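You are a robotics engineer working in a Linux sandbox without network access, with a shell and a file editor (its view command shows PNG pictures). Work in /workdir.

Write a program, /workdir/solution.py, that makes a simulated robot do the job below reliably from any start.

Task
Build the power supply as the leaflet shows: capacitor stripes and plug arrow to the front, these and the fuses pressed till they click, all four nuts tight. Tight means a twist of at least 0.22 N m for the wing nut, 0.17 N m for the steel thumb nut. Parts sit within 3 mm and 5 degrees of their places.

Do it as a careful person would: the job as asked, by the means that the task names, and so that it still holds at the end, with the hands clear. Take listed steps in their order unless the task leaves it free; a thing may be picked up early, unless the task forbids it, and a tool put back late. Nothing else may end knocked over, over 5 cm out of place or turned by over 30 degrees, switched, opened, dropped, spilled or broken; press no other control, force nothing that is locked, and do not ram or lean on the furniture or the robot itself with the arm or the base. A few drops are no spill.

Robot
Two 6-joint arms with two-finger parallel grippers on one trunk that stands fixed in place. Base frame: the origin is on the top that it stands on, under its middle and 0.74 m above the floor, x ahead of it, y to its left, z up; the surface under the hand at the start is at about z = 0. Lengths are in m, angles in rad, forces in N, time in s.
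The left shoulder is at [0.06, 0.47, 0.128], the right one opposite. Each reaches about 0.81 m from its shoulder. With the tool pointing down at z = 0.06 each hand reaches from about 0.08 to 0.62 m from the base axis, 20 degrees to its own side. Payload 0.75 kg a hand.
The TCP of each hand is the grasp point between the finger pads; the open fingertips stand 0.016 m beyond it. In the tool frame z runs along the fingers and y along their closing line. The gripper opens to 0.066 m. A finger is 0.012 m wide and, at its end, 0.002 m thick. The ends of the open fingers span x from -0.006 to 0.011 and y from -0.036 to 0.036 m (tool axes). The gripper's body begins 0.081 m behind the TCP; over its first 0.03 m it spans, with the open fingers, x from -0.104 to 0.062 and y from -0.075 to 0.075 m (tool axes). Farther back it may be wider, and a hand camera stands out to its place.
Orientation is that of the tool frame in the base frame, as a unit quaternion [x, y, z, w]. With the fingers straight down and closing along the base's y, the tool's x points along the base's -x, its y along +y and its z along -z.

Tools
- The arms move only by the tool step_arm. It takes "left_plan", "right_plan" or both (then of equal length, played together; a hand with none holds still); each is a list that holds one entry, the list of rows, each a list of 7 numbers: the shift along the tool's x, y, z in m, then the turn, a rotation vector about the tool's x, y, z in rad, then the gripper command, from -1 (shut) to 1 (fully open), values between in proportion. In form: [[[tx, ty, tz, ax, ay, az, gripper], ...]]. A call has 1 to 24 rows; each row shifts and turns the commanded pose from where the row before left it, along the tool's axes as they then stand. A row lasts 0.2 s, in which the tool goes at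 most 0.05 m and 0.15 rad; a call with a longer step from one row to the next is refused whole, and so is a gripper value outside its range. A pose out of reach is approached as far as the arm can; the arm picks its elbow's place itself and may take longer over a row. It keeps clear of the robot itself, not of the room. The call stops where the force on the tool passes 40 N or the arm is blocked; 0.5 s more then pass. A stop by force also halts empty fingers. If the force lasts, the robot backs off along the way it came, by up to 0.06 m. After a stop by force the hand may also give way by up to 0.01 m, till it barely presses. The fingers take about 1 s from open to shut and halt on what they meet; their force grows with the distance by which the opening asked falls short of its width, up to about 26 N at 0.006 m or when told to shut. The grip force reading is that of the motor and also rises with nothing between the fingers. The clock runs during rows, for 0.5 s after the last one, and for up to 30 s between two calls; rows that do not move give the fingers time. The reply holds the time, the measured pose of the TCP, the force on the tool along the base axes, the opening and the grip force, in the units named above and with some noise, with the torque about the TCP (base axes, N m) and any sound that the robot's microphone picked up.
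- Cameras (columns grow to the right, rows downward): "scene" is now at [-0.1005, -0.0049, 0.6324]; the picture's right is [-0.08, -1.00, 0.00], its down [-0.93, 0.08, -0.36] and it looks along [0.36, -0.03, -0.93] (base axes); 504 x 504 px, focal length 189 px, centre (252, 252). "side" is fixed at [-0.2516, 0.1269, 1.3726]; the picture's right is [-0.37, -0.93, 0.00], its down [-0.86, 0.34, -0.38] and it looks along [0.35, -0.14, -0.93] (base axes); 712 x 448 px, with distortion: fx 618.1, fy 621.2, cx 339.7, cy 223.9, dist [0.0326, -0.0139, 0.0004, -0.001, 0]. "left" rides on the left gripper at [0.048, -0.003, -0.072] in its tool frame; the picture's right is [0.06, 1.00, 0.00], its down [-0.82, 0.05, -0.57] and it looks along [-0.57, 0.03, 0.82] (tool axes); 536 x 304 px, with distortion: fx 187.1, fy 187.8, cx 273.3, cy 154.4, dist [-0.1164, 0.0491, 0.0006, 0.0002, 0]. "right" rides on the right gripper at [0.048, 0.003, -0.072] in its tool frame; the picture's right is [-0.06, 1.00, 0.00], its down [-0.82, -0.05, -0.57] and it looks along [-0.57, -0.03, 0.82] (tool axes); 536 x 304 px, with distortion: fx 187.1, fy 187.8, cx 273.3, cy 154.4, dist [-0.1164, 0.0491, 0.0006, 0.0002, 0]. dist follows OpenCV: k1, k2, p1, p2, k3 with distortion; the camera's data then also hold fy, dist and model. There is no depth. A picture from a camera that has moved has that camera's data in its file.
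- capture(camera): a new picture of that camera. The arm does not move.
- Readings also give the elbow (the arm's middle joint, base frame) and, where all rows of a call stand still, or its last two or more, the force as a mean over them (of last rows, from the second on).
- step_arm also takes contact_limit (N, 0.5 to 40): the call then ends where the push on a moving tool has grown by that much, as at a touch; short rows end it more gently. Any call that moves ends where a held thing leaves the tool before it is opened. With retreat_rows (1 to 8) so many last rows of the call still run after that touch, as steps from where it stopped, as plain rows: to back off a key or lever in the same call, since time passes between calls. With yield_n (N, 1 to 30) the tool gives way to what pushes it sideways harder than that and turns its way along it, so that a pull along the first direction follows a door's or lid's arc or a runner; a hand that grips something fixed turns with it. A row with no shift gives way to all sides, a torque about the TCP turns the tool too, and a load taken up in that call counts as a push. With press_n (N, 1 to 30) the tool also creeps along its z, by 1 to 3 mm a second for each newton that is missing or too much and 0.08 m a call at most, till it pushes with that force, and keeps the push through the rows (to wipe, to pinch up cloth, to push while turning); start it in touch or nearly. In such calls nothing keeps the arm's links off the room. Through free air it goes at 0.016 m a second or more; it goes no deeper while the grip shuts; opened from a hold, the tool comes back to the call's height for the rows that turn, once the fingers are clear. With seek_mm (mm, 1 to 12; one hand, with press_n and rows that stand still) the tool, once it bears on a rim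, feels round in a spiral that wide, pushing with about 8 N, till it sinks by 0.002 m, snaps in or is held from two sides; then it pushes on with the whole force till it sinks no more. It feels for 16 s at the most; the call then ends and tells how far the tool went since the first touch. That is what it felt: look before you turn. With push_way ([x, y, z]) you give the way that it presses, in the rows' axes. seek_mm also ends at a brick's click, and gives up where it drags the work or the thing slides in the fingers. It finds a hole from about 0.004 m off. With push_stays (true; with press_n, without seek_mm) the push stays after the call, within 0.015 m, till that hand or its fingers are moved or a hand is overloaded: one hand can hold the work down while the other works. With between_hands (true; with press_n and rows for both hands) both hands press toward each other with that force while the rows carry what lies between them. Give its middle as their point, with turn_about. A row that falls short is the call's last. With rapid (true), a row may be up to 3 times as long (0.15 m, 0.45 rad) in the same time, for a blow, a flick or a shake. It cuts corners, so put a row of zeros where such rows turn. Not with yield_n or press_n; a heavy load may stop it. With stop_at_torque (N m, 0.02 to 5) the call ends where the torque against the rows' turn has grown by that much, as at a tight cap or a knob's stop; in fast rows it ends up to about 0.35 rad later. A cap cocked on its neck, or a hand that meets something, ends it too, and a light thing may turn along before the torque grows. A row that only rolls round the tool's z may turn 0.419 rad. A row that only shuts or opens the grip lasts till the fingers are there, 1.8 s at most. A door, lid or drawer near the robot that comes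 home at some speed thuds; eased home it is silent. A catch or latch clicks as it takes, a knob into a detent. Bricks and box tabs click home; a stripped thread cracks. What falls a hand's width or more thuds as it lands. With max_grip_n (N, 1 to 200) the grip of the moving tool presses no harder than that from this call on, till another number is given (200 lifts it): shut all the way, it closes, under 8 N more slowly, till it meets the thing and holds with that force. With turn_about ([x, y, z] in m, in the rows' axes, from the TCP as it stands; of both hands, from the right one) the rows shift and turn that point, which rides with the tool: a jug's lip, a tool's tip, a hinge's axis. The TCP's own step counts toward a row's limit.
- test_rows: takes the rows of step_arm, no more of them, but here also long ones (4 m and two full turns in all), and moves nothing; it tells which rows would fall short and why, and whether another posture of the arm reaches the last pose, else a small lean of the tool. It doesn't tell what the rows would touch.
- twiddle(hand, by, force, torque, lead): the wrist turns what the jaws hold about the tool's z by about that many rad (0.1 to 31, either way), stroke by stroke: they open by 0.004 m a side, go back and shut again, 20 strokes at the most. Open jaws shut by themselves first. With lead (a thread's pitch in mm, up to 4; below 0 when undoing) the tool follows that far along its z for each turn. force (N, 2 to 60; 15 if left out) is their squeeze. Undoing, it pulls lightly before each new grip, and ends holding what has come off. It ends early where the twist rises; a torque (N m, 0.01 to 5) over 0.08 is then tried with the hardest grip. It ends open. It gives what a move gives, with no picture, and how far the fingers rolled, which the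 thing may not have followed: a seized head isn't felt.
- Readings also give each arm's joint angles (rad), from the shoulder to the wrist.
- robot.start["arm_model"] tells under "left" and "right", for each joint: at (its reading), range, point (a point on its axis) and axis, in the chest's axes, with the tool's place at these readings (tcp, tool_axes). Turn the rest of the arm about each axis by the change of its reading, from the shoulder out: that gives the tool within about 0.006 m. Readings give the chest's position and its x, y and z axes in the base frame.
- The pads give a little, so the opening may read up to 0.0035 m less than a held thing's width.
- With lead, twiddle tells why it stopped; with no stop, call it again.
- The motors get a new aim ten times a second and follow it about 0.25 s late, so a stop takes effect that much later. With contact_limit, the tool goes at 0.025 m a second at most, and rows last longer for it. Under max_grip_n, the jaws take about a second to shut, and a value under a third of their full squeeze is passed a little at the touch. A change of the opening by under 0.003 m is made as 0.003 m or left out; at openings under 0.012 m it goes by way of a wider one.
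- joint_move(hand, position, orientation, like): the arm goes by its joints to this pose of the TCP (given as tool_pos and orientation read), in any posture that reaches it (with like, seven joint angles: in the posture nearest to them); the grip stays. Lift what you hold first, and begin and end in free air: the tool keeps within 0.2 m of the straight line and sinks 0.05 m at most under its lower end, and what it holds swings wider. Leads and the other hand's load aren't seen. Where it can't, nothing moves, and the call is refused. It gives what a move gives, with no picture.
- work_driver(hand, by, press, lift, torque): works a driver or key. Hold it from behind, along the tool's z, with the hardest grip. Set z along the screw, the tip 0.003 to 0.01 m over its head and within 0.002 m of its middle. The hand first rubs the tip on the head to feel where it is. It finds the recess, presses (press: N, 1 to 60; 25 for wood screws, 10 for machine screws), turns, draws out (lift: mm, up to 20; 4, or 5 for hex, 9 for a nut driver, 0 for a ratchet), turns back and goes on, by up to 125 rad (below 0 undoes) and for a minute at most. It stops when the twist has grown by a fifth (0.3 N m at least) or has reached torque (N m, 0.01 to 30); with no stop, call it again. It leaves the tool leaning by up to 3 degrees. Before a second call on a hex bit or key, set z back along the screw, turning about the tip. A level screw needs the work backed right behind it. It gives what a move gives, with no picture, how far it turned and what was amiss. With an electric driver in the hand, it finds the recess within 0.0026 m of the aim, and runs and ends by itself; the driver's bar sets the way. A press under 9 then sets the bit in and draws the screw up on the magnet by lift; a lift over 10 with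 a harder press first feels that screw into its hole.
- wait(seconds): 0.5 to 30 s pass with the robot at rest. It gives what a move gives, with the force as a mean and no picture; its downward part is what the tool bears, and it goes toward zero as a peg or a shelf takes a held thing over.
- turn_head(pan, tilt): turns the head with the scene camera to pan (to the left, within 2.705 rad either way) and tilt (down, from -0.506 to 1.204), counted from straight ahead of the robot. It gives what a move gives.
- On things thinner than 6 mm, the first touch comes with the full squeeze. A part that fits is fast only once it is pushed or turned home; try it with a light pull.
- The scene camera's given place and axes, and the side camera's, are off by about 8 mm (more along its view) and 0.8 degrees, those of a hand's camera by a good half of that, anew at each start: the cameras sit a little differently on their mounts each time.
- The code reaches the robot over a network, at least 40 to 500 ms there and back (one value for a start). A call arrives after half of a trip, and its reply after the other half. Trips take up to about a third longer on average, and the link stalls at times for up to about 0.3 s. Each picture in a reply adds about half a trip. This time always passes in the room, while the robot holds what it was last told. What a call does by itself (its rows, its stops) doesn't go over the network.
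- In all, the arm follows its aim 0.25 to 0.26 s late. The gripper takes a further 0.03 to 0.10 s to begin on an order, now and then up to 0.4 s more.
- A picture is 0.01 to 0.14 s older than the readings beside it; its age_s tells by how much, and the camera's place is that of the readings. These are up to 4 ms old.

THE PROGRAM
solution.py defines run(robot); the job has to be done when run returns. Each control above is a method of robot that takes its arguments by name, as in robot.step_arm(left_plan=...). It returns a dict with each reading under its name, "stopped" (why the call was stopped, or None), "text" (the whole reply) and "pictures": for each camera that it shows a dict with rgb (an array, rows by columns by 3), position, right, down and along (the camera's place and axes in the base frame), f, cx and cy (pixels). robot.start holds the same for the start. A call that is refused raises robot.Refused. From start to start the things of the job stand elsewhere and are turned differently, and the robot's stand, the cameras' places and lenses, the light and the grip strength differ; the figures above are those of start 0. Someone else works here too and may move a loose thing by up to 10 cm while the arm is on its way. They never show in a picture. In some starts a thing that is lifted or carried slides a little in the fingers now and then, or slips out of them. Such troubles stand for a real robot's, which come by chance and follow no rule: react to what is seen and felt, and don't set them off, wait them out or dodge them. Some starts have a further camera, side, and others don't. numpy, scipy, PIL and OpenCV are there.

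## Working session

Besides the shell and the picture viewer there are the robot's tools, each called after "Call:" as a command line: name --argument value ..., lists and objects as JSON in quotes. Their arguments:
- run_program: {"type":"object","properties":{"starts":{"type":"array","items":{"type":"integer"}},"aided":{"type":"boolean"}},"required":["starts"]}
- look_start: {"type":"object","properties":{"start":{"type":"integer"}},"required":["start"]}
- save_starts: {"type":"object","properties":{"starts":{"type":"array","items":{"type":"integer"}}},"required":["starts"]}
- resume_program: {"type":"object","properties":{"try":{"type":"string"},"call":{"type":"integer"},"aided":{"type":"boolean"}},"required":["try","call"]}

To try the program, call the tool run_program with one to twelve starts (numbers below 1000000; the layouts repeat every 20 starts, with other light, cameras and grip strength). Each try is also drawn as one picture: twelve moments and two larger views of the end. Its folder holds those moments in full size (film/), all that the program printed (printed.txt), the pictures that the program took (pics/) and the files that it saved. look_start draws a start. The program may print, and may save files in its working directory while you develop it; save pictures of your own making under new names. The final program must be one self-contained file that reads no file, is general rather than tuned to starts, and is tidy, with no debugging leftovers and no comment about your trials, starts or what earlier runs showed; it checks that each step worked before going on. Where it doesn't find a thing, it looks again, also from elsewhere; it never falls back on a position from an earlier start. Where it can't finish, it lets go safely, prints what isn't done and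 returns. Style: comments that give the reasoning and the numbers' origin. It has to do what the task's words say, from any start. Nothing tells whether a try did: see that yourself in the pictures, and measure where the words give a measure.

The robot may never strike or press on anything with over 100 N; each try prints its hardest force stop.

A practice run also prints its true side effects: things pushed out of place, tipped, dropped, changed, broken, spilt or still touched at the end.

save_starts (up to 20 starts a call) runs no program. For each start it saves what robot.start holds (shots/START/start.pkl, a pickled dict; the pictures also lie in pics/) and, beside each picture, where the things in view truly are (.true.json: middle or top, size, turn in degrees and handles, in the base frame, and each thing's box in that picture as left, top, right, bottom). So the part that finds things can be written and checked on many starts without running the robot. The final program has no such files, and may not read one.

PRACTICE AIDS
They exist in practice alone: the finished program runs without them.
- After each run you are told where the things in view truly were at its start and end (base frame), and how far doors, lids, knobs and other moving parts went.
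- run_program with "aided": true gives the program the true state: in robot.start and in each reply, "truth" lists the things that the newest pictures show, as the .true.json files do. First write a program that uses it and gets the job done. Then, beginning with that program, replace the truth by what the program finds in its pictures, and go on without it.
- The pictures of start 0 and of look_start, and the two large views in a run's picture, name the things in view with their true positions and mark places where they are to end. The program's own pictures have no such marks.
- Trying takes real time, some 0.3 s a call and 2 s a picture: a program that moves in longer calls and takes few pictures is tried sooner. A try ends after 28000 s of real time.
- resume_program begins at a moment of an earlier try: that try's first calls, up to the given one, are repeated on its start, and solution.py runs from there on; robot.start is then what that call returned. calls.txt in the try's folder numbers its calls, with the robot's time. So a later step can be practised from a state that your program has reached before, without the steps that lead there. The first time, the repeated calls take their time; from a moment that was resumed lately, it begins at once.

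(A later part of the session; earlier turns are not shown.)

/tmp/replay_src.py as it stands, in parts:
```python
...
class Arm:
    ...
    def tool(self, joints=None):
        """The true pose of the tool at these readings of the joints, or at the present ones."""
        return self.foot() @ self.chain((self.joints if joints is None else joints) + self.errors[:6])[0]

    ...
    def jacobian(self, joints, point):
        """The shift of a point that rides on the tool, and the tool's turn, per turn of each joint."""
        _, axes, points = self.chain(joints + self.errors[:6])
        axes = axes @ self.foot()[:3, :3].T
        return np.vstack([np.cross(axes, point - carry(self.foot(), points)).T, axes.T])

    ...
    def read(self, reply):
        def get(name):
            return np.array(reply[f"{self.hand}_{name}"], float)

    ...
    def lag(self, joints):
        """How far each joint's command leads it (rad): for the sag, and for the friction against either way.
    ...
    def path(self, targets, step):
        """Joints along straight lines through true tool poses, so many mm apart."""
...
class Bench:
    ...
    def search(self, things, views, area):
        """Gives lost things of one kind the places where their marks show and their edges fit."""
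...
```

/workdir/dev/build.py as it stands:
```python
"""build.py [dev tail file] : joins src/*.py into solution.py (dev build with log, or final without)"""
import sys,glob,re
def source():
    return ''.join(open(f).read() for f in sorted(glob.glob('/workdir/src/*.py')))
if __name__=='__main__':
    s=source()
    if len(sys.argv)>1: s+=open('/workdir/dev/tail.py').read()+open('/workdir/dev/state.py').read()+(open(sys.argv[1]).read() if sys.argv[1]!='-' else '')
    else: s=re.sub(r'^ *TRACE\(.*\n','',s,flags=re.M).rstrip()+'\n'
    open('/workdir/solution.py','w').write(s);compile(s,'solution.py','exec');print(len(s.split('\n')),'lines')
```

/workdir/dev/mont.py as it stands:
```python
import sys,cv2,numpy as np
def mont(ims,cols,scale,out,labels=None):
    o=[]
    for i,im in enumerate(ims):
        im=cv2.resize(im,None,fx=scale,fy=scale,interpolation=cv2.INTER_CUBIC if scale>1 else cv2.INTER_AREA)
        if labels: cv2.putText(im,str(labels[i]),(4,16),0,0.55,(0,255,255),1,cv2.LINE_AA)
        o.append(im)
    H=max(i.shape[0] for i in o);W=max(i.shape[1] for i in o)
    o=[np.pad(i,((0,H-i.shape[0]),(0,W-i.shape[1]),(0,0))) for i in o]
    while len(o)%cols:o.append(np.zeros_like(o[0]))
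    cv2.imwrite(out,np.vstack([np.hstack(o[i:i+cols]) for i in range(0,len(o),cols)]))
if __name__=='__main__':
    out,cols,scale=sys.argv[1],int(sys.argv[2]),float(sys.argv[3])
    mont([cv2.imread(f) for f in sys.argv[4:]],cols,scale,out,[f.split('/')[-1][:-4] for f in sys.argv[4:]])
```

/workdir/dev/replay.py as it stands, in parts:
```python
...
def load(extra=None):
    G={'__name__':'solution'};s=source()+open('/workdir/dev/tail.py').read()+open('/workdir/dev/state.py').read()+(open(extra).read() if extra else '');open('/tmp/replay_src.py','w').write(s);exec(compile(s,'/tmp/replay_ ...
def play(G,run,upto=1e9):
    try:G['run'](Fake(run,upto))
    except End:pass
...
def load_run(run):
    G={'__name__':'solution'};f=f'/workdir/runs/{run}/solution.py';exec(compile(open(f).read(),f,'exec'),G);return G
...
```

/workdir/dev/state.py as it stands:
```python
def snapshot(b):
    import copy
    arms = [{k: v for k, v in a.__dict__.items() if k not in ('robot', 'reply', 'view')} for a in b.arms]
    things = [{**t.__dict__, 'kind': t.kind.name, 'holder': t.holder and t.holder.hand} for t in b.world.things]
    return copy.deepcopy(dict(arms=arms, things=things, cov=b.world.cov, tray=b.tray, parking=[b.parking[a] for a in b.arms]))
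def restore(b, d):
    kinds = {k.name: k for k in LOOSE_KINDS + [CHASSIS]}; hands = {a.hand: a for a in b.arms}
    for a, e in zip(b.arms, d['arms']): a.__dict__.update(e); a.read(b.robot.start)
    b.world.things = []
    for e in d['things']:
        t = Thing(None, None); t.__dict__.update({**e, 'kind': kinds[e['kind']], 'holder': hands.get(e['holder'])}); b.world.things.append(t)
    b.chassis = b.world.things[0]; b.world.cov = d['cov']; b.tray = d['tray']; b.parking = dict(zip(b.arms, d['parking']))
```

```bash
cd /workdir && for s in 6 7 8 9 10 11 12 13 14 15 16 17; do echo "== $s"; awk '/=====/{name=$0} /tighten/{last=$0; n++} !/tighten/{ if(n>0){print substr(last,1,120), " n=" n; n=0} }' runs/015_start$s/said.txt; done
```

```text
== 6
[253 390s]   tighten 0.37 [0.45 0.38 0.33] 12.7 [ 2.74 -0.13 19.8 ]  n=8
[333 522s]   tighten 0.36 [0.46 0.43 0.33] 12.7 [ 2.24 -0.13 18.05]  n=10
[507 769s]   tighten 0.28 [0.36 0.24 0.25] 22.1 [ 2.46  0.08 18.98]  n=3
[573 880s]   tighten 0.29 [0.34 0.27 0.25] 22.1 [ 2.95  0.4  16.7 ]  n=4
== 7
[247 434s]   tighten 0.39 [0.57 0.44 0.32] 12.7 [ 2.62  0.16 19.88]  n=5
[315 566s]   tighten 0.36 [0.43 0.4  0.33] 13.0 [ 1.76  0.34 19.99]  n=3
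[585 984s]   tighten 0.28 [0.36 0.26 0.23] 22.0 [ 0.7   0.36 19.45]  n=3
[646 1104s]   tighten 0.28 [0.34 0.24 0.26] 22.1 [ 1.72  0.1  17.47]  n=3
== 8
[254 496s]   tighten 0.35 [0.49 0.39 0.34] 12.7 [ 2.8  -0.23 19.87]  n=9
[331 655s]   tighten 0.35 [0.47 0.41 0.41] 12.7 [ 2.54 -0.07 20.14]  n=6
[501 970s]   tighten 0.28 [0.41 0.32 0.25] 22.0 [ 0.85  0.36 19.94]  n=3
[568 1108s]   tighten 0.28 [0.34 0.33 0.28] 22.0 [ 1.66  0.71 16.58]  n=4
== 9
[251 430s]   tighten 0.38 [0.4  0.41 0.36] 13.0 [ 2.1   0.05 19.3 ]  n=5
[335 578s]   tighten 0.36 [0.53 0.41 0.37] 12.7 [ 2.38  0.1  18.46]  n=6
[538 890s]   tighten 0.29 [0.34 0.32 0.29] 22.0 [ 7.28 -0.19 20.4 ]  n=12
[599 1006s]   tighten 0.28 [0.36 0.33 0.23] 22.0 [ 2.39  0.36 20.21]  n=3
== 10
[258 414s]   tighten 0.37 [0.41 0.39 0.34] 13.0 [ 3.46  0.   18.03]  n=9
[337 551s]   tighten 0.37 [0.43 0.35 0.35] 13.0 [ 3.16 -0.32 18.86]  n=10
[555 871s]   tighten 0.28 [0.36 0.3  0.27] 22.1 [ 3.16 -0.05 20.55]  n=3
[633 1007s]   tighten 0.28 [0.37 0.34 0.36] 21.8 [-0.04  0.35 17.97]  n=3
== 11
[261 409s]   tighten 0.37 [0.39 0.37 0.36] 12.7 [ 3.56 -0.25 17.89]  n=11
[362 573s]   tighten 0.36 [0.42 0.39 0.3 ] 12.5 [ 2.2  -0.13 17.06]  n=15
[562 859s]   tighten 0.28 [0.36 0.31 0.28] 22.1 [ 2.08  0.7  20.59]  n=3
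[629 975s]   tighten 0.29 [0.42 0.32 0.3 ] 22.1 [ 3.56  0.63 17.99]  n=4
== 12
[261 477s]   tighten 0.37 [0.56 0.51 0.45] 12.7 [ 2.13  0.1  16.77]  n=7
[339 631s]   tighten 0.37 [0.49 0.43 0.4 ] 12.7 [ 2.5  -0.11 18.41]  n=5
[529 955s]   tighten 0.28 [0.4  0.34 0.27] 22.1 [ 2.47  0.56 19.25]  n=4
[605 1102s]   tighten 0.29 [0.37 0.37 0.28] 22.1 [ 3.08  0.76 20.11]  n=3
== 13
[261 427s]   tighten 0.37 [0.44 0.39 0.38] 12.7 [ 2.7  -0.16 17.83]  n=5
[355 589s]   tighten 0.36 [0.42 0.38 0.35] 12.6 [ 2.65 -0.28 19.77]  n=11
[526 849s]   tighten 0.29 [0.37 0.35 0.26] 22.1 [ 2.48  0.44 20.12]  n=3
[585 957s]   tighten 0.29 [0.4  0.34 0.3 ] 22.1 [ 3.1   0.53 16.14]  n=3
== 14
[270 546s]   tighten 0.37 [0.48 0.46 0.37] 12.7 [ 2.23  0.13 19.26]  n=10
[355 725s]   tighten 0.36 [0.44 0.35 0.34] 12.6 [ 2.65  0.08 19.64]  n=10
[526 1057s]   tighten 0.28 [0.38 0.29 0.26] 22.0 [ 0.74  0.03 19.11]  n=3
[587 1194s]   tighten 0.28 [0.36 0.29 0.23] 22.1 [ 3.78  0.33 17.42]  n=3
== 15
[266 400s]   tighten 0.38 [0.48 0.41 0.39] 12.7 [ 2.48 -0.19 19.63]  n=5
[349 534s]   tighten 0.38 [0.44 0.49 0.39] 12.7 [ 2.27  0.   19.73]  n=10
[538 793s]   tighten 0.28 [0.35 0.26 0.25] 22.1 [ 3.2   0.07 18.03]  n=4
[596 895s]   tighten 0.28 [0.36 0.29 0.25] 21.9 [ 1.99  0.49 20.41]  n=2
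== 16
[259 434s]   tighten 0.35 [0.5  0.42 0.38] 12.6 [ 2.4  -0.18 17.35]  n=6
[332 567s]   tighten 0.35 [0.39 0.36 0.35] 13.0 [ 3.   -0.12 18.9 ]  n=5
[506 847s]   tighten 0.28 [0.37 0.29 0.24] 22.0 [ 0.11  0.45 17.35]  n=3
[569 964s]   tighten 0.29 [0.45 0.38 0.3 ] 22.0 [-0.07  0.06 20.64]  n=4
== 17
[256 462s]   tighten 0.38 [0.47 0.47 0.44] 13.0 [ 3.04  0.1  19.53]  n=9
[328 604s]   tighten 0.36 [0.39 0.35 0.36] 12.5 [ 2.43 -0.02 20.32]  n=4
```

```bash
cd /workdir && for s in 7 11; do echo "== $s"; grep -n "=====" runs/015_start$s/said.txt | grep -A1 thumb | head -3; awk '/===== thumb/{c++} c==1' runs/015_start$s/said.txt | cut -c1-150; done; cat dev/tail.py; cat dev/replay.py
```

```text
== 7
359:[521 863s] ===== thumb nut
401:[587 986s] ===== thumb nut
440:[648 1106s] ===== fuse
[521 863s] ===== thumb nut
[523 867s]   confirm True 0.37
[523 867s]   approach 0 [ -3.35   0.16 -32.08]
[525 870s]   approach 1 [-0.27 -1.03  0.55]
[525 870s]   confirm True 0.33
[527 872s]   taken True 22.9 [ 0.99  0.   16.83] [ 1.19 -0.03 16.82]
[529 875s]   height thumb nut 0.0 0.33 0.33
[529 875s]   lifted True 22.9 [ 1.21 -0.05 16.81] [ 0.11 -0.02  0.  ]
[533 886s]   height thumb nut 0.0 0.49 0.49
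[535 888s]   height thumb nut 0.0 0.5 0.5
[535 888s]   over (True, True) [ 0.91 -0.64 11.03]
[536 890s]   lower 0 [ 0.59 -0.37  7.11] [1. 1. 2.] 
[537 891s]   lower 0 [0.24 0.2  4.76] [-0.  1.  7.] 
[538 893s]   lower 0 [0.24 0.2  4.76] [-1. -3.  8.] STALL
[540 897s]   first stroke True [-0.14  0.1   4.23] 0.02 22.9 [-0. -1.  3.]
[542 901s]   approach 0 [ 1.55  1.52 -1.82]
[544 903s]   approach 1 [1.22 1.07 0.16]
[546 908s]   stroke 8.84 True [ 0.9   0.12 18.6 ] 0.01 22.7 22.7 [ 1.  4. -8.]
[547 912s]   approach 0 [1.43 0.77 1.31]
[549 914s]   approach 1 [ 0.03 -0.07 -0.98]
[551 919s]   stroke 13.22 True [ 1.93  0.74 19.86] -0.01 22.7 22.7 [-0. -0. -2.]
[552 923s]   approach 0 [-0.07  1.17 -0.22]
[554 927s]   stroke 17.61 True [ 1.1   0.91 19.55] 0.03 22.7 22.7 [-1.  2. -0.]
[555 930s]   approach 0 [-0.26  2.15  1.02]
[557 935s]   stroke 22.0 True [ 1.73  0.97 18.11] 0.02 22.7 22.5 [2. 4. 2.]
[558 938s]   approach 0 [0.06 1.78 1.55]
[560 942s]   stroke 26.38 True [ 0.89  0.73 17.8 ] 0.02 22.4 22.0 [ 2.  5. -1.]
[561 946s]   approach 0 [-0.11  1.19  1.67]
[563 950s]   stroke 30.76 True [ 1.28  0.76 17.59] 0.02 21.8 21.8 [ 0.  2. -0.]
[564 954s]   approach 0 [-0.13  1.94  1.78]
[566 958s]   stroke 35.15 True [ 1.58  0.92 17.65] 0.01 21.8 21.8 [2. 5. 1.]
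[567 961s]   approach 0 [0.01 1.76 1.9 ]
[569 965s]    >> stopped in row 10 (right hand): the torque grew by the amount asked; the commanded pose is now the measured one
[569 965s]   stroke 38.18 False [-0.81  1.08 17.37] -0.29 21.8 22.0 [-1. -4.  0.]
[570 965s]   height thumb nut -0.5 0.13 0.11
[571 967s]   approach 0 [1.85 0.14 2.3 ]
[573 970s]   approach 1 [1.57 0.62 2.86]
[575 972s]   approach 2 [-1.78  0.16  0.58]
[577 975s]   approach 3 [ 1.17 -1.21 -1.01]
[579 978s]   tighten 0.28 [0.11] 22.0 [ 1.07  0.31 19.44]
[582 981s]   tighten 0.28 [0.33 0.23 0.2 ] 21.8 [ 1.02  0.4  19.42]
[585 984s]   tighten 0.28 [0.36 0.26 0.23] 22.0 [ 0.7   0.36 19.45]
== 11
348:[494 743s] ===== thumb nut
392:[564 861s] ===== thumb nut
434:[631 977s] ===== fuse
[494 743s] ===== thumb nut
[496 746s]   confirm True 0.36
[496 746s]   approach 0 [ -1.2    0.66 -32.43]
[498 749s]   approach 1 [ 0.56 -0.12 -1.06]
[498 749s]   confirm True 0.3
[500 750s]   taken True 22.8 [-0.43  0.   18.68] [-0.41 -0.05 18.67]
[502 753s]   height thumb nut 0.0 0.29 0.29
[502 753s]   lifted True 22.8 [-0.39 -0.03 18.64] [ 0.01 -0.05  0.  ]
[506 763s]   height thumb nut 0.0 0.43 0.43
[508 765s]   height thumb nut 0.0 0.48 0.48
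[508 765s]   over (True, True) [ 1.21  0.29 12.18]
[509 767s]   lower 0 [0.14 0.22 8.63] [1. 1. 1.] 
[510 768s]   lower 0 [ 0.61 -0.48  5.14] [-1.  0.  5.] 
[511 769s]   lower 0 [ 0.62 -0.39  5.06] [-1. -2. 13.] STALL
[513 773s]   first stroke True [ 0.29 -0.04  4.6 ] 0.01 22.1 [ 1. -1.  8.]
[515 777s]   approach 0 [ 2.31 -0.43 -5.18]
[517 779s]   approach 1 [-0.2   0.23  1.41]
[519 784s]   stroke 8.84 True [ 2.36  1.2  17.76] -0.01 22.1 21.8 [ 1. -1. -9.]
[520 787s]   approach 0 [-0.23  0.76  0.42]
[522 792s]   stroke 13.23 True [ 2.04  1.05 19.01] 0.04 21.8 21.8 [ 1.  1. -3.]
[523 795s]   approach 0 [-0.22  1.56  0.55]
[525 799s]   stroke 17.61 True [ 2.21  1.26 18.65] 0.02 21.8 21.8 [-0. -1. -4.]
[526 803s]   approach 0 [ 0.49  1.52 -0.98]
[528 807s]   stroke 22.0 True [ 1.35  1.24 20.34] 0.01 21.8 21.8 [ 1.  2. -7.]
[529 810s]   approach 0 [ 0.59  1.44 -3.17]
[531 812s]   approach 1 [ 0.62 -1.24 -2.07]
[533 814s]   approach 2 [-0.74  0.61 -0.19]
[535 819s]   stroke 26.38 True [ 2.68  0.52 20.07] 0.02 22.1 22.1 [ 1.  1. -9.]
[536 822s]   approach 0 [-1.77  1.45 -0.42]
[538 824s]   approach 1 [ 1.22 -0.94 -1.3 ]
[540 828s]   stroke 30.76 True [ 0.01  0.87 20.2 ] 0.02 21.8 21.8 [-0. -1. -8.]
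[541 831s]   approach 0 [ 1.57 -0.36 -1.47]
[543 833s]   approach 1 [ 0.75 -0.44 -0.49]
[545 838s]   stroke 35.15 True [ 1.26  0.75 18.51] 0.05 21.8 21.8 [-1. -1. -9.]
[546 841s]   approach 0 [0.84 0.09 0.41]
[548 844s]    >> stopped in row 9 (right hand): the torque grew by the amount asked; the commanded pose is now the measured one
[548 844s]   stroke 38.03 False [-1.5   0.68 18.96] -0.28 21.8 21.8 [-1. -0.  1.]
[549 844s]   height thumb nut 0.0 0.25 0.25
[550 846s]   approach 0 [3.48 0.15 0.72]
[552 848s]   approach 1 [-0.06  0.73  3.01]
[554 850s]   approach 2 [-0.56 -1.29 -1.37]
[556 853s]   tighten 0.28 [0.16] 22.1 [ 2.45  0.45 20.78]
[559 856s]   tighten 0.28 [0.28 0.26 0.28] 22.1 [ 1.89  0.71 20.59]
[562 859s]   tighten 0.28 [0.36 0.31 0.28] 22.1 [ 2.08  0.7  20.59]

# ======== development only ========
import pickle, traceback, time
np.set_printoptions(precision=2, suppress=True, linewidth=170)
LOG = []
HOOKS = {}
SAID = []
def TRACE(what, *a):
    if what in HOOKS: HOOKS[what](*a)
    elif what == 'say': SAID.append(' '.join(map(str, [f'[{len(LOG)} {NOW[0]:.0f}s]', *[round(float(x), 2) if isinstance(x, (float, np.floating)) else x for x in a]])))
NOW = [0]
class Logged:
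    def __init__(s, robot): s.r = robot; s.start = robot.start; s.Refused = robot.Refused
    def __getstate__(s): return {}
    def __getattr__(s, name):
        if name.startswith('__') or name == 'r': raise AttributeError(name)
        def call(**k):
            o = getattr(s.r, name)(**k)
            e = dict(o); e['pictures'] = {c: {a: b for a, b in p.items() if a != 'rgb'} for c, p in o.get('pictures', {}).items()}
            LOG.append((name, k, e)); NOW[0] = o.get('time_s', NOW[0])
            odd = [l for l in o['text'].split('\n') if not l.startswith(('time_s', 'left_', 'right_', 'left joints allow', 'right joints allow', 'chest', 'head', 'stops so far'))]
            if odd and name != 'capture': TRACE('say', '   >>', ' | '.join(odd)[:400])
            return o
        return call
_run = run
def run(robot):
    r = Logged(robot)
    try: globals().get('experiment', _run)(r)
    except Exception: SAID.append(traceback.format_exc()); print(SAID[-1][-300:])
    finally:
        if type(robot).__name__ != 'Fake':
            pickle.dump((robot.start, LOG), open('log.pkl', 'wb')); open('said.txt', 'w').write('\n'.join(SAID) + '\n')
    print('end', len(LOG), NOW[0], round(time.process_time()))
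"""replays a try's replies to the present source"""
import sys,pickle,cv2,numpy as np
sys.path.insert(0,'/workdir/dev')
from build import source
from mont import mont
class End(BaseException):pass
class Fake:
    replay=True
    class Refused(Exception):pass
    def __init__(s,run,upto=1e9):
        s.d=f'/workdir/runs/{run}';s.start,s.log=pickle.load(open(s.d+'/log.pkl','rb'));s.i=0;s.upto=upto
        import os;s.pics=sorted([f for f in os.listdir(s.d+'/pics') if f.endswith('png') and not f.startswith('000')],key=lambda f:int(f.split('_')[0]))
        s.pics=s.pics[len(s.pics)-sum(len(e[2]['pictures']) for e in s.log):]
    def __getattr__(s,name):
        def call(**k):
            if s.i>=min(len(s.log),s.upto) or s.log[s.i][0]!=name:print('replay ends at',s.i,name);raise End
            o=s.log[s.i][2];s.i+=1
            for c,p in o['pictures'].items():p['rgb']=cv2.imread(f'{s.d}/pics/{s.pics.pop(0)}')[...,::-1]
            return o
        return call
def load(extra=None):
    G={'__name__':'solution'};s=source()+open('/workdir/dev/tail.py').read()+open('/workdir/dev/state.py').read()+(open(extra).read() if extra else '');open('/tmp/replay_src.py','w').write(s);exec(compile(s,'/tmp/replay_src.py','exec'),G);return G
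def play(G,run,upto=1e9):
    try:G['run'](Fake(run,upto))
    except End:pass
def overlay(G,world,view,things=None,sc=2,zoom=None):
    o=cv2.resize(view.rgb.astype(np.uint8)[...,::-1],None,fx=sc,fy=sc,interpolation=cv2.INTER_CUBIC);cam=world.camera(view);sol=world.solids();c=None
    for t in things or world.things:
        if t.pose is None:continue
        f=t.where(view.joints if t.holder is view.arm else None);rel=G['inverse'](cam)@f
        P=G['carry'](f,t.kind.seen_from(G['inverse'](rel)[:3,3])[0]);keep,u,n,_=world._edges(view,t.kind,rel,~world.hidden(P,cam[:3,3],sol))
        if t is zoom:c=view.pixels(G['carry'](rel,[0,0,t.kind.face*.6]))
        if not len(u):continue
        off,ok=view.edge_offsets(u,n,t.kind.edges[keep,9:12],2)
        for p,g in zip((u+.5)*sc-.5,ok&(abs(off)<.8)):cv2.circle(o,(int(p[0]+.5),int(p[1]+.5)),1,(0,255,0) if g else (255,0,255),-1)
    if c is not None:o=cv2.getRectSubPix(o,(400,400),tuple(float(x) for x in (c+.5)*sc))
    return np.ascontiguousarray(o[::-1,::-1])
def load_run(run):
    G={'__name__':'solution'};f=f'/workdir/runs/{run}/solution.py';exec(compile(open(f).read(),f,'exec'),G);return G
def truth(G):
    for n,k,o in G['LOG'][::-1]:
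        if o.get('truth'):return o['truth']
```

```bash
cd /workdir && python3 - <<'E'
import pickle,numpy as np
s,L=pickle.load(open('runs/015_start11/log.pkl','rb'))
for i,e in enumerate(L):
    if e[0]=='capture' and 540<i<570:
        print(i+1,[t for t in e[2]['truth'] if 'thumb' in t['name']])
E
```

```text
543 [{'name': 'steel thumb nut', 'centre': [0.185, -0.173, 0.012], 'size': [0.024, 0.023, 0.014], 'yaw': -90.0, 'tilt': 0, 'foot_top_z': [0.005, 0.019]}, {'name': 'steel thumb nut', 'centre': [0.212, -0.002, 0.038], 'size': [0.024, 0.023, 0.014], 'yaw': -154.0, 'tilt': 0, 'foot_top_z': [0.031, 0.045]}]
549 [{'name': 'steel thumb nut', 'centre': [0.185, -0.173, 0.012], 'size': [0.024, 0.023, 0.014], 'yaw': -90.0, 'tilt': 0, 'foot_top_z': [0.005, 0.019]}, {'name': 'steel thumb nut', 'centre': [0.212, -0.002, 0.037], 'size': [0.024, 0.023, 0.014], 'yaw': 145.0, 'tilt': 0, 'foot_top_z': [0.03, 0.044]}]
552 [{'name': 'steel thumb nut', 'centre': [0.185, -0.173, 0.012], 'size': [0.024, 0.023, 0.014], 'yaw': -90.0, 'tilt': 0, 'foot_top_z': [0.005, 0.019]}, {'name': 'steel thumb nut', 'centre': [0.212, -0.002, 0.037], 'size': [0.024, 0.023, 0.014], 'yaw': 145.0, 'tilt': 0, 'foot_top_z': [0.03, 0.044]}]
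554 [{'name': 'steel thumb nut', 'centre': [0.185, -0.173, 0.012], 'size': [0.024, 0.023, 0.014], 'yaw': -90.0, 'tilt': 0, 'foot_top_z': [0.005, 0.019]}, {'name': 'steel thumb nut', 'centre': [0.212, -0.002, 0.037], 'size': [0.024, 0.023, 0.014], 'yaw': 145.0, 'tilt': 0, 'foot_top_z': [0.03, 0.044]}]
564 [{'name': 'steel thumb nut', 'centre': [0.185, -0.173, 0.012], 'size': [0.024, 0.023, 0.014], 'yaw': -90.0, 'tilt': 0, 'foot_top_z': [0.005, 0.019]}, {'name': 'steel thumb nut', 'centre': [0.212, -0.002, 0.037], 'size': [0.024, 0.023, 0.014], 'yaw': 141.0, 'tilt': 0, 'foot_top_z': [0.03, 0.044]}]
567 [{'name': 'steel thumb nut', 'centre': [0.185, -0.173, 0.012], 'size': [0.024, 0.023, 0.014], 'yaw': -90.0, 'tilt': 0, 'foot_top_z': [0.005, 0.019]}, {'name': 'steel thumb nut', 'centre': [0.212, -0.002, 0.037], 'size': [0.024, 0.023, 0.014], 'yaw': 141.0, 'tilt': 0, 'foot_top_z': [0.03, 0.044]}]
569 [{'name': 'steel thumb nut', 'centre': [0.185, -0.173, 0.012], 'size': [0.024, 0.023, 0.014], 'yaw': -90.0, 'tilt': 0, 'foot_top_z': [0.005, 0.019]}, {'name': 'steel thumb nut', 'centre': [0.212, -0.002, 0.037], 'size': [0.024, 0.023, 0.014], 'yaw': 141.0, 'tilt': 0, 'foot_top_z': [0.03, 0.044]}]
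```

```bash
cd /workdir && cat > dev/tight.py <<'E'
import pickle,numpy as np,re,sys
for run in sys.argv[1:]:
    s,L=pickle.load(open(f'runs/{run}/log.pkl','rb'))
    lines=open(f'runs/{run}/said.txt').read().split('\n')
    secs=[];
    for l in lines:
        if '=====' in l: secs.append([l])
        elif secs: secs[-1].append(l)
    for sec in secs:
        if 'nut' not in sec[0]:continue
        name=sec[0].split('===== ')[1]
        num=lambda l:int(re.match(r'\[(\d+)',l)[1])
        sec=[l for l in sec if l.startswith('[')]
        a,b=num(sec[0]),num(sec[-1])+3
        stops=[l for l in sec if ' stroke' in l and 'False' in l]
        T=[l for l in sec if 'tighten' in l]
        if not T:continue
        hand='left' if 'wing' in name else 'right'
        p=np.array(L[num(T[-1])-1][2][hand+'_tool_pos'])
        ys=[]
        for i in range(a,b):
            if i<len(L) and L[i][0]=='capture':
                c=[t for t in L[i][2].get('truth',[]) if name in t['name'] and np.linalg.norm(np.array(t['centre'][:2])-p[:2])<.03]
                if c:ys.append((i+1,int(c[0]['yaw']),c[0]['centre'][2]))
        first=num([l for l in sec if 'first stroke' in l][-1])
        print(run[4:],name[:5],'pre',[y for n,y,z in ys if n<first][-1:],'after',[y for n,y,z in ys if n>=num(stops[0])][:1],ys[-1][1],'stop',[' '.join(l.split()[3:4]+l.split(']')[2].split()[:1]) for l in stops],' '.join(re.search(r'tighten \S+ \[(.*?)\]',l)[1].replace('0.','.').replace('  ',' ').replace(' ','/') for l in T[-5:]))
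E
python3 dev/tight.py $(for s in 6 7 8 9 10 11 12 13 14 15 16; do echo 015_start$s; done) | sort -k2,2 -s
```

```text
start6 thumb pre [136] after [117] 116 stop ['38.3 -0.38'] .01 .16 .36/.24/.25
start6 thumb pre [121] after [99] 99 stop ['38.25 -0.35'] .07 -.02 .18 .34/.27/.25
start7 thumb pre [150] after [134] 131 stop ['38.18 -0.29'] .11 .33/.23/.2/ .36/.26/.23
start7 thumb pre [135] after [123] 119 stop ['38.13 -0.22'] .15 .28/.25/.21 .34/.24/.26
start8 thumb pre [133] after [122] 116 stop ['38.32 -0.27'] .22 .3/.21 .41/.32/.25
start8 thumb pre [120] after [108] 101 stop ['38.26 -0.28'] .11 .29/.19 .28/.25/.22 .34/.33/.28
start9 thumb pre [135] after [118] 116 stop ['38.28 -0.31'] .09 .07 .1 .21 .34/.32/.29
start9 thumb pre [121] after [102] 102 stop ['38.29 -0.34'] .03 .2 .36/.33/.23
start10 thumb pre [135] after [119] 118 stop ['38.35 -0.27'] .1 .22 .36/.3/.27
start10 thumb pre [120] after [109] 106 stop ['38.2 -0.23'] .07 .27/.19 .37/.34/.36
start11 thumb pre [158] after [145] 141 stop ['38.03 -0.28'] .16 .28/.26/.28 .36/.31/.28
start11 thumb pre [135] after [90] 88 stop ['38.63 -0.28'] .11 .07 .3/.26/.19 .42/.32/.3/
start12 thumb pre [135] after [119] 116 stop ['38.29 -0.35'] .01 .13 .31/.25/.22 .4/.34/.27
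start12 thumb pre [120] after [102] 100 stop ['38.26 -0.3'] .06 .21 .37/.37/.28
start13 thumb pre [134] after [118] 115 stop ['38.38 -0.34'] .11 .29/.28/.17 .37/.35/.26
start13 thumb pre [120] after [102] 101 stop ['38.37 -0.32'] .07 .2 .4/.34/.3/
start14 thumb pre [135] after [120] 116 stop ['38.35 -0.3'] .2 .37/.25/.22 .38/.29/.26
start14 thumb pre [120] after [103] 100 stop ['38.36 -0.27'] .1 .26/.2/ .36/.29/.23
start15 thumb pre [136] after [117] 116 stop ['38.31 -0.41'] .09 .01 .24 .35/.26/.25
start15 thumb pre [122] after [108] 107 stop ['38.23 -0.29'] .17 .36/.29/.25
start16 thumb pre [135] after [119] 117 stop ['38.33 -0.29'] .06 .25 .37/.29/.24
start16 thumb pre [113] after [87] 85 stop ['37.91 -0.31'] -.03 .12 .33/.29/.23 .45/.38/.3/
start6 wing  pre [-90] after [-95] -125 stop ['38.28 -0.17'] .24 .34 .26 .42/.3/.28 .45/.38/.33
start6 wing  pre [91] after [82] 65 stop ['38.08 -0.03'] .21 .31 .36/.3/ .4/.36/.29 .46/.43/.33
start7 wing  pre [-90] after [-111] -122 stop ['38.53 -0.16'] -.03 .15 .42/.28 .45/.36/.31 .57/.44/.32
start7 wing  pre [104] after [82] 81 stop ['38.44 -0.2'] .12 .18 .43/.4/.33
start8 wing  pre [-90] after [-100] -115 stop ['37.95 -0.08'] .09 .26 .35/.34/.28 .37/.35/.31 .49/.39/.34
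start8 wing  pre [90] after [72] 63 stop ['38.47 -0.13'] .05 .07 .37/.32/.28 .36/.34/.32 .47/.41/.41
start9 wing  pre [-90] after [-108] -116 stop ['38.36 -0.16'] .04 .07 .27 .39/.37/.32 .4/.41/.36
start9 wing  pre [90] after [72] 61 stop ['38.44 -0.11'] .02 .23 .37/.31/.3/ .44/.32/.31 .53/.41/.37
start10 wing  pre [-90] after [-102] -112 stop ['37.9 -0.08'] .08 .11 .31 .34 .41/.39/.34
start10 wing  pre [91] after [81] 69 stop ['37.93 -0.1'] .07 .27 .33 .41/.34/.29 .43/.35/.35
start11 wing  pre [-90] after [-96] -111 stop ['37.74 -0.12'] .11 .24 .28 .35/.31 .39/.37/.36
start11 wing  pre [90] after [81] 50 stop ['37.94 -0.1'] .33 .32 .36/.29 .38/.34/.3/ .42/.39/.3/
start12 wing  pre [-90] after [-110] -123 stop ['38.39 -0.15'] .05 .34 .43/.37/.29 .39/.39/.32 .56/.51/.45
start12 wing  pre [105] after [82] 78 stop ['38.28 -0.12'] .14 .08 .11 .41/.31/.32 .49/.43/.4/
start13 wing  pre [-90] after [-113] -116 stop ['38.41 -0.17'] .13 .08 .04 .22 .44/.39/.38
start13 wing  pre [105] after [98] 81 stop ['37.74 -0.08'] .2 .3 .31 .36/.32/.3/ .42/.38/.35
start14 wing  pre [-89] after [-100] -117 stop ['37.99 -0.07'] .26 .3 .37/.3/ .38/.38/.32 .48/.46/.37
start14 wing  pre [91] after [79] 69 stop ['38.02 -0.07'] .07 .12 .27 .31 .44/.35/.34
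start15 wing  pre [90] after [73] 65 stop ['38.45 -0.21'] .04 .06 .37/.28 .4/.36/.31 .48/.41/.39
start15 wing  pre [-75] after [-90] -101 stop ['38.01 -0.07'] .06 .19 .3 .38/.36/.31 .44/.49/.39
start16 wing  pre [-90] after [-113] -118 stop ['38.26 -0.14'] .04 . .09 .33/.35/.33 .5/.42/.38
start16 wing  pre [90] after [71] 67 stop ['38.36 -0.06'] .03 .09 .12 .34/.29 .39/.36/.35
```

```bash
cd /workdir && for s in 6 7 8 9 10 11 12 13 14 15 16 17; do echo "== $s: $(grep '>>' runs/015_start$s/said.txt | grep -v 'torque grew' | sed 's/^\[\([0-9]*\) [0-9]*s\] *>>/\1/' | cut -c1-80 | tr '\n' ';')"; done
cat > dev/stalls.py <<'E'
import re,sys
for run in sys.argv[1:]:
    lines=open(f'runs/{run}/said.txt').read().split('\n')
    secs=[]
    for l in lines:
        if '=====' in l: secs.append([l])
        elif secs: secs[-1].append(l)
    out=[]
    for sec in secs:
        name=sec[0].split('===== ')[1]
        at=[int(re.search(r'lower (\d+)',l)[1]) for l in sec if ' lower ' in l]
        n=sum(1 for a,b in zip(at,at[1:]) if b!=a)
        out.append(f'{name[:2]}{n}')
    print(run[4:].ljust(9),' '.join(o.ljust(4) for o in out))
E
python3 dev/stalls.py $(for s in 6 7 8 9 10 11 12 13 14 15 16 17; do echo 015_start$s; done)
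```

```text
== 6: 594 heard: snap;617 heard: snap;640 heard: snap;662 heard: snap;685 heard: snap;
== 7: 684 heard: snap;704 heard: snap;727 heard: snap;749 heard: snap;785 heard: snap;
== 8: 588 heard: snap;609 heard: snap;630 heard: snap;652 heard: snap;675 heard: snap;
== 9: 618 heard: snap;654 heard: snap;687 heard: snap;706 heard: snap;733 heard: snap;
== 10: 656 heard: snap;698 heard: snap;722 heard: snap;742 heard: snap;765 heard: snap;
== 11: 655 heard: snap;686 heard: snap;716 heard: snap;737 heard: snap;760 heard: snap;
== 12: 624 heard: snap;802 heard: snap;824 heard: snap;846 heard: snap;870 heard: snap;
== 13: 609 heard: snap;631 heard: snap;654 heard: snap;673 heard: snap;696 heard: snap;
== 14: 620 heard: snap;642 heard: snap;665 heard: snap;686 heard: snap;709 heard: snap;
== 15: 621 heard: snap;650 heard: snap;672 heard: snap;694 heard: snap;718 heard: snap;
== 16: 592 heard: snap;615 heard: snap;647 heard: snap;669 heard: snap;692 heard: snap;
== 17: 430 stopped in row 8 (right hand): the held thing left the tool; the commanded p;
start6    pa0  pa0  tr0  tr0  cl0  cl0  wi0  wi0  sp0  sp0  sp0  sp0  bo0  th0  th0  fu0  fu0  ca0  ca0  pl0 
start7    pa0  pa0  tr1  tr0  cl0  cl0  wi0  wi0  sp0  sp0  sp14 sp0  bo0  th0  th0  fu3  fu0  ca0  ca0  pl3 
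start8    pa0  pa0  tr0  tr0  cl0  cl0  wi0  wi0  sp0  sp0  sp0  sp0  bo0  th0  th0  fu0  fu0  ca0  ca0  pl0 
start9    pa0  pa0  tr0  tr0  cl0  cl0  wi0  wi0  sp0  sp0  sp1  sp0  bo3  th0  th0  fu0  fu1  ca0  ca0  pl1 
start10   pa0  pa0  tr0  tr0  cl0  cl0  wi0  wi0  sp0  sp0  sp7  sp0  bo0  th0  th0  fu1  fu1  ca0  ca0  pl0 
start11   pa0  pa0  tr0  tr0  cl0  cl0  wi0  wi0  sp1  sp0  sp2  sp1  bo0  th0  th0  fu2  fu1  ca1  ca0  pl0 
start12   pa1  pa0  tr0  tr0  cl0  cl0  wi0  wi0  sp0  sp1  sp1  sp0  bo0  th0  th0  fu0  fu16 ca0  ca0  pl0 
start13   pa0  pa0  tr0  tr1  cl0  cl0  wi0  wi0  sp0  sp0  sp0  sp0  bo0  th0  th0  fu1  fu0  ca0  ca0  pl0 
start14   pa0  pa0  tr1  tr1  cl0  cl0  wi0  wi0  sp0  sp0  sp0  sp0  bo0  th0  th0  fu2  fu0  ca0  ca0  pl0 
start15   pa0  pa0  tr0  tr0  cl0  cl0  wi0  wi0  sp0  sp0  sp2  sp0  bo0  th0  th0  fu1  fu1  ca0  ca0  pl0 
start16   pa1  pa0  tr0  tr0  cl0  cl0  wi0  wi0  sp0  sp0  sp0  sp0  bo0  th0  th0  fu0  fu0  ca0  ca0  pl0 
start17   pa0  pa0  tr0  tr0  cl0  cl0  wi0  wi0  sp0  sp0  sp0  sp0  bo0 
```

```bash
cd /workdir && awk '/===== spacer/{c++} c==3' runs/015_start7/said.txt | cut -c1-110 | head -90; echo; awk '/===== spacer/{c++} c==3' runs/015_start10/said.txt | cut -c1-110 | head -50
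```

```text
[362 636s] ===== spacer
[365 641s]   confirm True 0.54
[365 641s]   approach 0 [  1.55  -1.03 -32.52]
[367 644s]   approach 1 [ 0.27  0.48 -1.99]
[367 644s]   confirm True 0.48
[369 646s]   taken True 12.0 [ 0.77  0.   20.33] [ 0.89 -0.09 20.35]
[371 648s]   height spacer 0.0 0.35 0.35
[371 648s]   lifted True 12.0 [ 0.85 -0.04 20.33] [ 0.07 -0.3   0.  ]
[374 654s]   height spacer 0.0 0.26 0.26
[376 656s]   height spacer 0.0 0.33 0.33
[376 656s]   over (True, True) [-2.32 -2.35 20.57]
[377 658s]   lower 0 [ 0.15  0.58 16.99] [-2. -4.  0.] 
[378 660s]   lower 0 [ 0.48  0.61 13.67] [1. 3. 0.] 
[379 661s]   lower 0 [ 0.31  0.81 12.77] [-1. -2.  1.] STALL
[381 663s]   height spacer 0.0 0.28 0.28
[382 665s]   lower 1 [ 0.06  0.05 16.74] [2. 5. 1.] 
[383 666s]   lower 1 [ 0.2  -0.61 14.48] [-0. -1.  2.] 
[384 668s]   lower 1 [-0.49  0.08 12.57] [-1. -2.  1.] 
[385 669s]   lower 1 [-0.08  0.47 12.37] [-1. -3.  1.] STALL
[387 671s]   height spacer 0.0 0.3 0.3
[388 673s]   lower 2 [ 0.39  0.55 16.46] [ 0.  2. -2.] 
[389 674s]   lower 2 [-0.28 -0.24 10.52] [-4. -7. -1.] 
[390 676s]   lower 2 [0.34 0.76 9.96] [2. 4. 1.] STALL
[392 677s]   height spacer 0.0 0.28 0.28
[393 679s]   lower 3 [-0.34 -0.29 14.24] [-4. -4.  0.] 
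[394 681s]   lower 3 [ 0.26  0.54 12.09] [-0.  0.  1.] 
[395 682s]   lower 3 [ 0.13  0.23 12.39] [-1. -3.  0.] STALL
[397 684s]   height spacer 0.0 0.28 0.28
[398 686s]   lower 4 [ 0.67  0.35 19.27] [ 3.  6. -0.] STALL
[400 687s]   height spacer 0.0 0.29 0.29
[401 690s]   lower 5 [ 0.6  -0.66 26.24] [ 5.  7. -0.] STALL
[403 691s]   height spacer 0.0 0.33 0.33
[404 693s]   lower 6 [ 0.1   1.26 33.06] [ 4.  7. -0.] STALL
[406 695s]   height spacer 0.0 0.33 0.33
[407 697s]   lower 7 [-0.32 -0.95 38.88] [ 3.  8. -1.] 
[408 698s]   lower 7 [ 0.52 -0.77 38.56] [1. 4. 1.] STALL
[410 700s]   height spacer 0.0 0.37 0.37
[411 702s]   lower 8 [ 0.52  1.07 44.04] [4. 8. 0.] STALL
[413 704s]   height spacer 0.0 0.39 0.39
[414 706s]   lower 9 [-1.19 -0.22 51.09] [4. 7. 1.] 
[415 708s]   lower 9 [-1.45 -0.2  49.35] [4. 7. 1.] 
[416 709s]   lower 9 [-0.48  0.23 49.12] [2. 4. 1.] STALL
[418 710s]   height spacer 0.0 0.39 0.39
[419 713s]   lower 10 [ 0.08 -2.45 53.64] [ 3.  8. -0.] 
[420 714s]   lower 10 [-0.36 -2.01 51.96] [1. 0. 1.] 
[421 716s]   lower 10 [-0.51 -1.86 50.44] [-0. -1.  0.] STALL
[423 717s]   height spacer 0.0 0.38 0.38
[424 719s]   lower 11 [ 1.63  0.38 53.83] [ 1. -1.  1.] 
[425 721s]   lower 11 [-0.14  0.41 49.77] [3. 7. 1.] 
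[426 722s]   lower 11 [ 0.01 -0.22 48.16] [-1. -2. -1.] 
[427 723s]   lower 11 [-1.18  0.62 46.35] [-0.  0.  1.] 
[428 725s]   lower 11 [-0.64  0.97 44.86] [ 1. -0.  2.] STALL
[430 726s]   height spacer 0.0 0.39 0.39
[431 728s]   lower 12 [-0.81 -1.02 51.69] [4. 8. 0.] STALL
[433 730s]   height spacer 0.0 0.38 0.38
[434 732s]   lower 13 [ 1.72  0.06 58.6 ] [3. 8. 0.] STALL
[436 734s]   height spacer 0.0 0.37 0.37
[436 734s] MISHAP the spacer did not go down to its seat
[437 736s] free hand 11.8
[459 771s] FIND spacer [ 299.95 -152.67    4.13] [ 299.75 -152.88    4.88]
[461 776s]   confirm True 0.57
[461 776s]   approach 0 [  1.19  -0.06 -32.77]
[463 779s]   approach 1 [ 1.13  0.85 -1.46]
[463 779s]   confirm True 0.38
[465 781s]   taken True 11.7 [ 0.44  0.   19.95] [ 0.1  -0.09 19.95]
[467 784s]   height spacer 0.5 0.39 0.36
[467 784s]   lifted True 11.7 [ 0.03 -0.05 19.82] [ 0.03 -0.04  0.  ]
[470 789s]   height spacer 0.0 0.3 0.3
[472 792s]   height spacer -0.5 0.31 0.29
[472 792s]   over (True, True) [-0.73  1.5  25.53]
[473 794s]   lower 0 [ 0.9  -0.39 20.53] [ 4.  6. -0.] 
[474 795s]   lower 0 [ 0.4  -0.67 16.29] [-1. -2.  1.] 
[475 797s]   lower 0 [ 0.17 -0.31 13.53] [2. 4. 1.] 
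[476 798s]   lower 0 [ 0.64 -0.57 10.72] [2. 1. 2.] 
[477 800s]   lower 0 [ 0.45 -0.4   7.62] [0. 1. 1.] 
[478 801s]   lower 0 [ 0.72 -0.03 -0.13] [0. 0. 1.] 
[480 804s]   height spacer 1.0 0.15 0.1
[480 804s]   left None (np.float64(1.0), np.float32(0.15308343)) [0.02 0.01 0.  ]

[387 621s] ===== spacer
[390 625s]   confirm True 0.59
[390 625s]   approach 0 [ -0.02   0.21 -32.36]
[392 628s]   approach 1 [ 0.95  0.36 -2.17]
[394 630s]   approach 2 [-0.81  0.08  0.33]
[394 630s]   confirm True 0.55
[396 631s]   taken True 11.8 [ 1.85  0.   17.03] [ 2.08  0.02 17.05]
[398 634s]   height spacer 0.0 0.45 0.45
[398 634s]   lifted True 11.8 [ 2.02  0.02 17.08] [-0.07 -0.4  -0.  ]
[401 639s]   height spacer 0.0 0.35 0.35
[403 641s]   height spacer 0.0 0.34 0.34
[403 641s]   over (True, True) [-0.49  1.21 26.12]
[404 643s]   lower 0 [ 1.42 -0.29 22.79] [0. 0. 1.] 
[405 644s]   lower 0 [-0.26  0.5  18.73] [-0.  0.  2.] 
[406 646s]   lower 0 [ 0.02  0.49 18.24] [1. 2. 2.] STALL
[408 647s]   height spacer 0.0 0.32 0.32
[409 649s]   lower 1 [ 0.99  0.01 22.04] [ 4.  7. -1.] 
[410 650s]   lower 1 [ 1.39  0.46 21.24] [ 4.  7. -0.] STALL
[412 652s]   height spacer 0.0 0.34 0.34
[413 653s]   lower 2 [-0.4  -1.88 20.23] [ 2.  3. -1.] 
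[414 655s]   lower 2 [ 0.01 -0.96 18.88] [2. 4. 1.] STALL
[416 656s]   height spacer 0.0 0.33 0.33
[417 658s]   lower 3 [ 0.15 -0.23 23.17] [-2. -4.  0.] 
[418 659s]   lower 3 [-0.1  -0.46 17.43] [-2. -4.  0.] 
[419 660s]   lower 3 [-0.06  0.22 14.79] [1. 4. 0.] 
[420 662s]   lower 3 [ 0.65  0.39 11.9 ] [ 0. -1.  2.] 
[421 663s]   lower 3 [ 0.65  0.02 10.93] [1. 2. 0.] STALL
[423 665s]   height spacer 0.0 0.34 0.34
[424 667s]   lower 4 [-0.3  -0.56 14.08] [ 4.  8. -1.] 
[425 668s]   lower 4 [-0.4  -0.44 11.98] [ 3.  2. -1.] 
[426 669s]   lower 4 [-0.35  0.34 10.78] [2. 3. 1.] STALL
[428 671s]   height spacer 0.0 0.35 0.35
[429 672s]   lower 5 [-0.34  0.06 14.66] [ 3.  5. -1.] STALL
[431 674s]   height spacer 0.0 0.31 0.31
[432 676s]   lower 6 [ 1.    0.92 19.86] [4. 6. 0.] STALL
[434 677s]   height spacer 0.0 0.34 0.34
[435 678s]   lower 7 [-0.93 -1.19 20.03] [ 4.  6. -1.] 
[436 680s]   lower 7 [-0.28 -0.38 16.49] [5. 9. 0.] 
[437 681s]   lower 7 [-0.2  -0.82 13.74] [-1. -1.  2.] 
[438 683s]   lower 7 [-0.03 -0.79 10.52] [3. 4. 2.] 
[439 684s]   lower 7 [-0.2  -0.51  8.73] [1. 1. 1.] 
[440 685s]   lower 7 [-0.43 -0.52  3.1 ] [1. 2. 2.] 
[441 686s]   lower 7 [-0.18 -0.52  0.15] [-0.  1.  1.] 
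[443 689s]   height spacer 0.0 0.19 0.19
[443 689s]   left None (np.float64(0.0), np.float32(0.18721634)) [ 0.03  0.04 -0.  ]
```

```bash
cd /workdir && export OMP_NUM_THREADS=1 OPENBLAS_NUM_THREADS=1 && cat > dev/lead.py <<'E'
"""lead.py RUN: stores aim, joints, friction for every step_arm call"""
import sys;sys.path.insert(0,'/workdir/dev')
from replay import *
from state import snapshot
import inspect
run=sys.argv[1];G=load_run(run);out={};snaps={}
A=G['Arm'];rd=A.read
def read(s,reply):
    before=s.joints.copy();rd(s,reply)
    if s.aim is not None:
        f=sys._getframe();names=[]
        while f:names.append(f.f_code.co_name);f=f.f_back
        out[len(G['LOG'])]=dict(hand=s.hand,aim=s.aim.copy(),joints=s.joints.copy(),before=before,friction=s.friction.copy(),sense=s.sense.copy(),push=s.push,lag=s.lag(s.joints),force=s.force,torque=s.torque,J=s.jacobian(s.joints,s.tool()[:3,3]),tool=s.tool(),names=names,stopped=reply['stopped'])
A.read=read
def look(b,v,o):
    n=len(G['LOG']);snaps[n]=snapshot(b);snaps[n]['out']=[o.get(t) for t in b.world.things];snaps[n]['hand']=v.arm.hand
G['HOOKS']['look']=look
play(G,run)
pickle.dump(out,open(f'/workdir/states/{run}.lead','wb'));pickle.dump(snaps,open(f'/workdir/states/{run}.pkl','wb'))
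E
time (for s in 7 10 12 17 6 8 9 11 13 14 15 16; do echo 015_start$s; done | xargs -P2 -n1 python3 dev/lead.py)
```

```text
Trying again: the thumb nut is no longer where it was
Trying again: the fingers missed the fuse
The power supply is built.
end 769 1208.2 77
Trying again: the spacer did not go down to its seat
The power supply is built.
end 789 1314.1 82
Trying again: the fuse did not click
Trying again: the fuse did not go down to its seat
The power supply is built.
end 874 1522.4 75
Trying again: the hand was stopped on its way (stopped in row 8 (right hand): the held thing left the tool; the commanded pose is now the measured one)
Stopped: the board was not found. Not done: board, thumb nut, thumb nut, fuse, fuse, capacitor, capacitor, plug.
end 476 853.9 72
The power supply is built.
end 679 1302.9 71
The power supply is built.
end 689 1037.1 73
The power supply is built.
end 737 1213.0 77
The power supply is built.
end 765 1155.2 79
The power supply is built.
end 700 1117.8 66
The power supply is built.
end 713 1420.8 69
The power supply is built.
end 722 1059.1 59
The power supply is built.
end 696 1154.2 61
real	7m27.327s
user	14m16.773s
sys	0m10.111s
```

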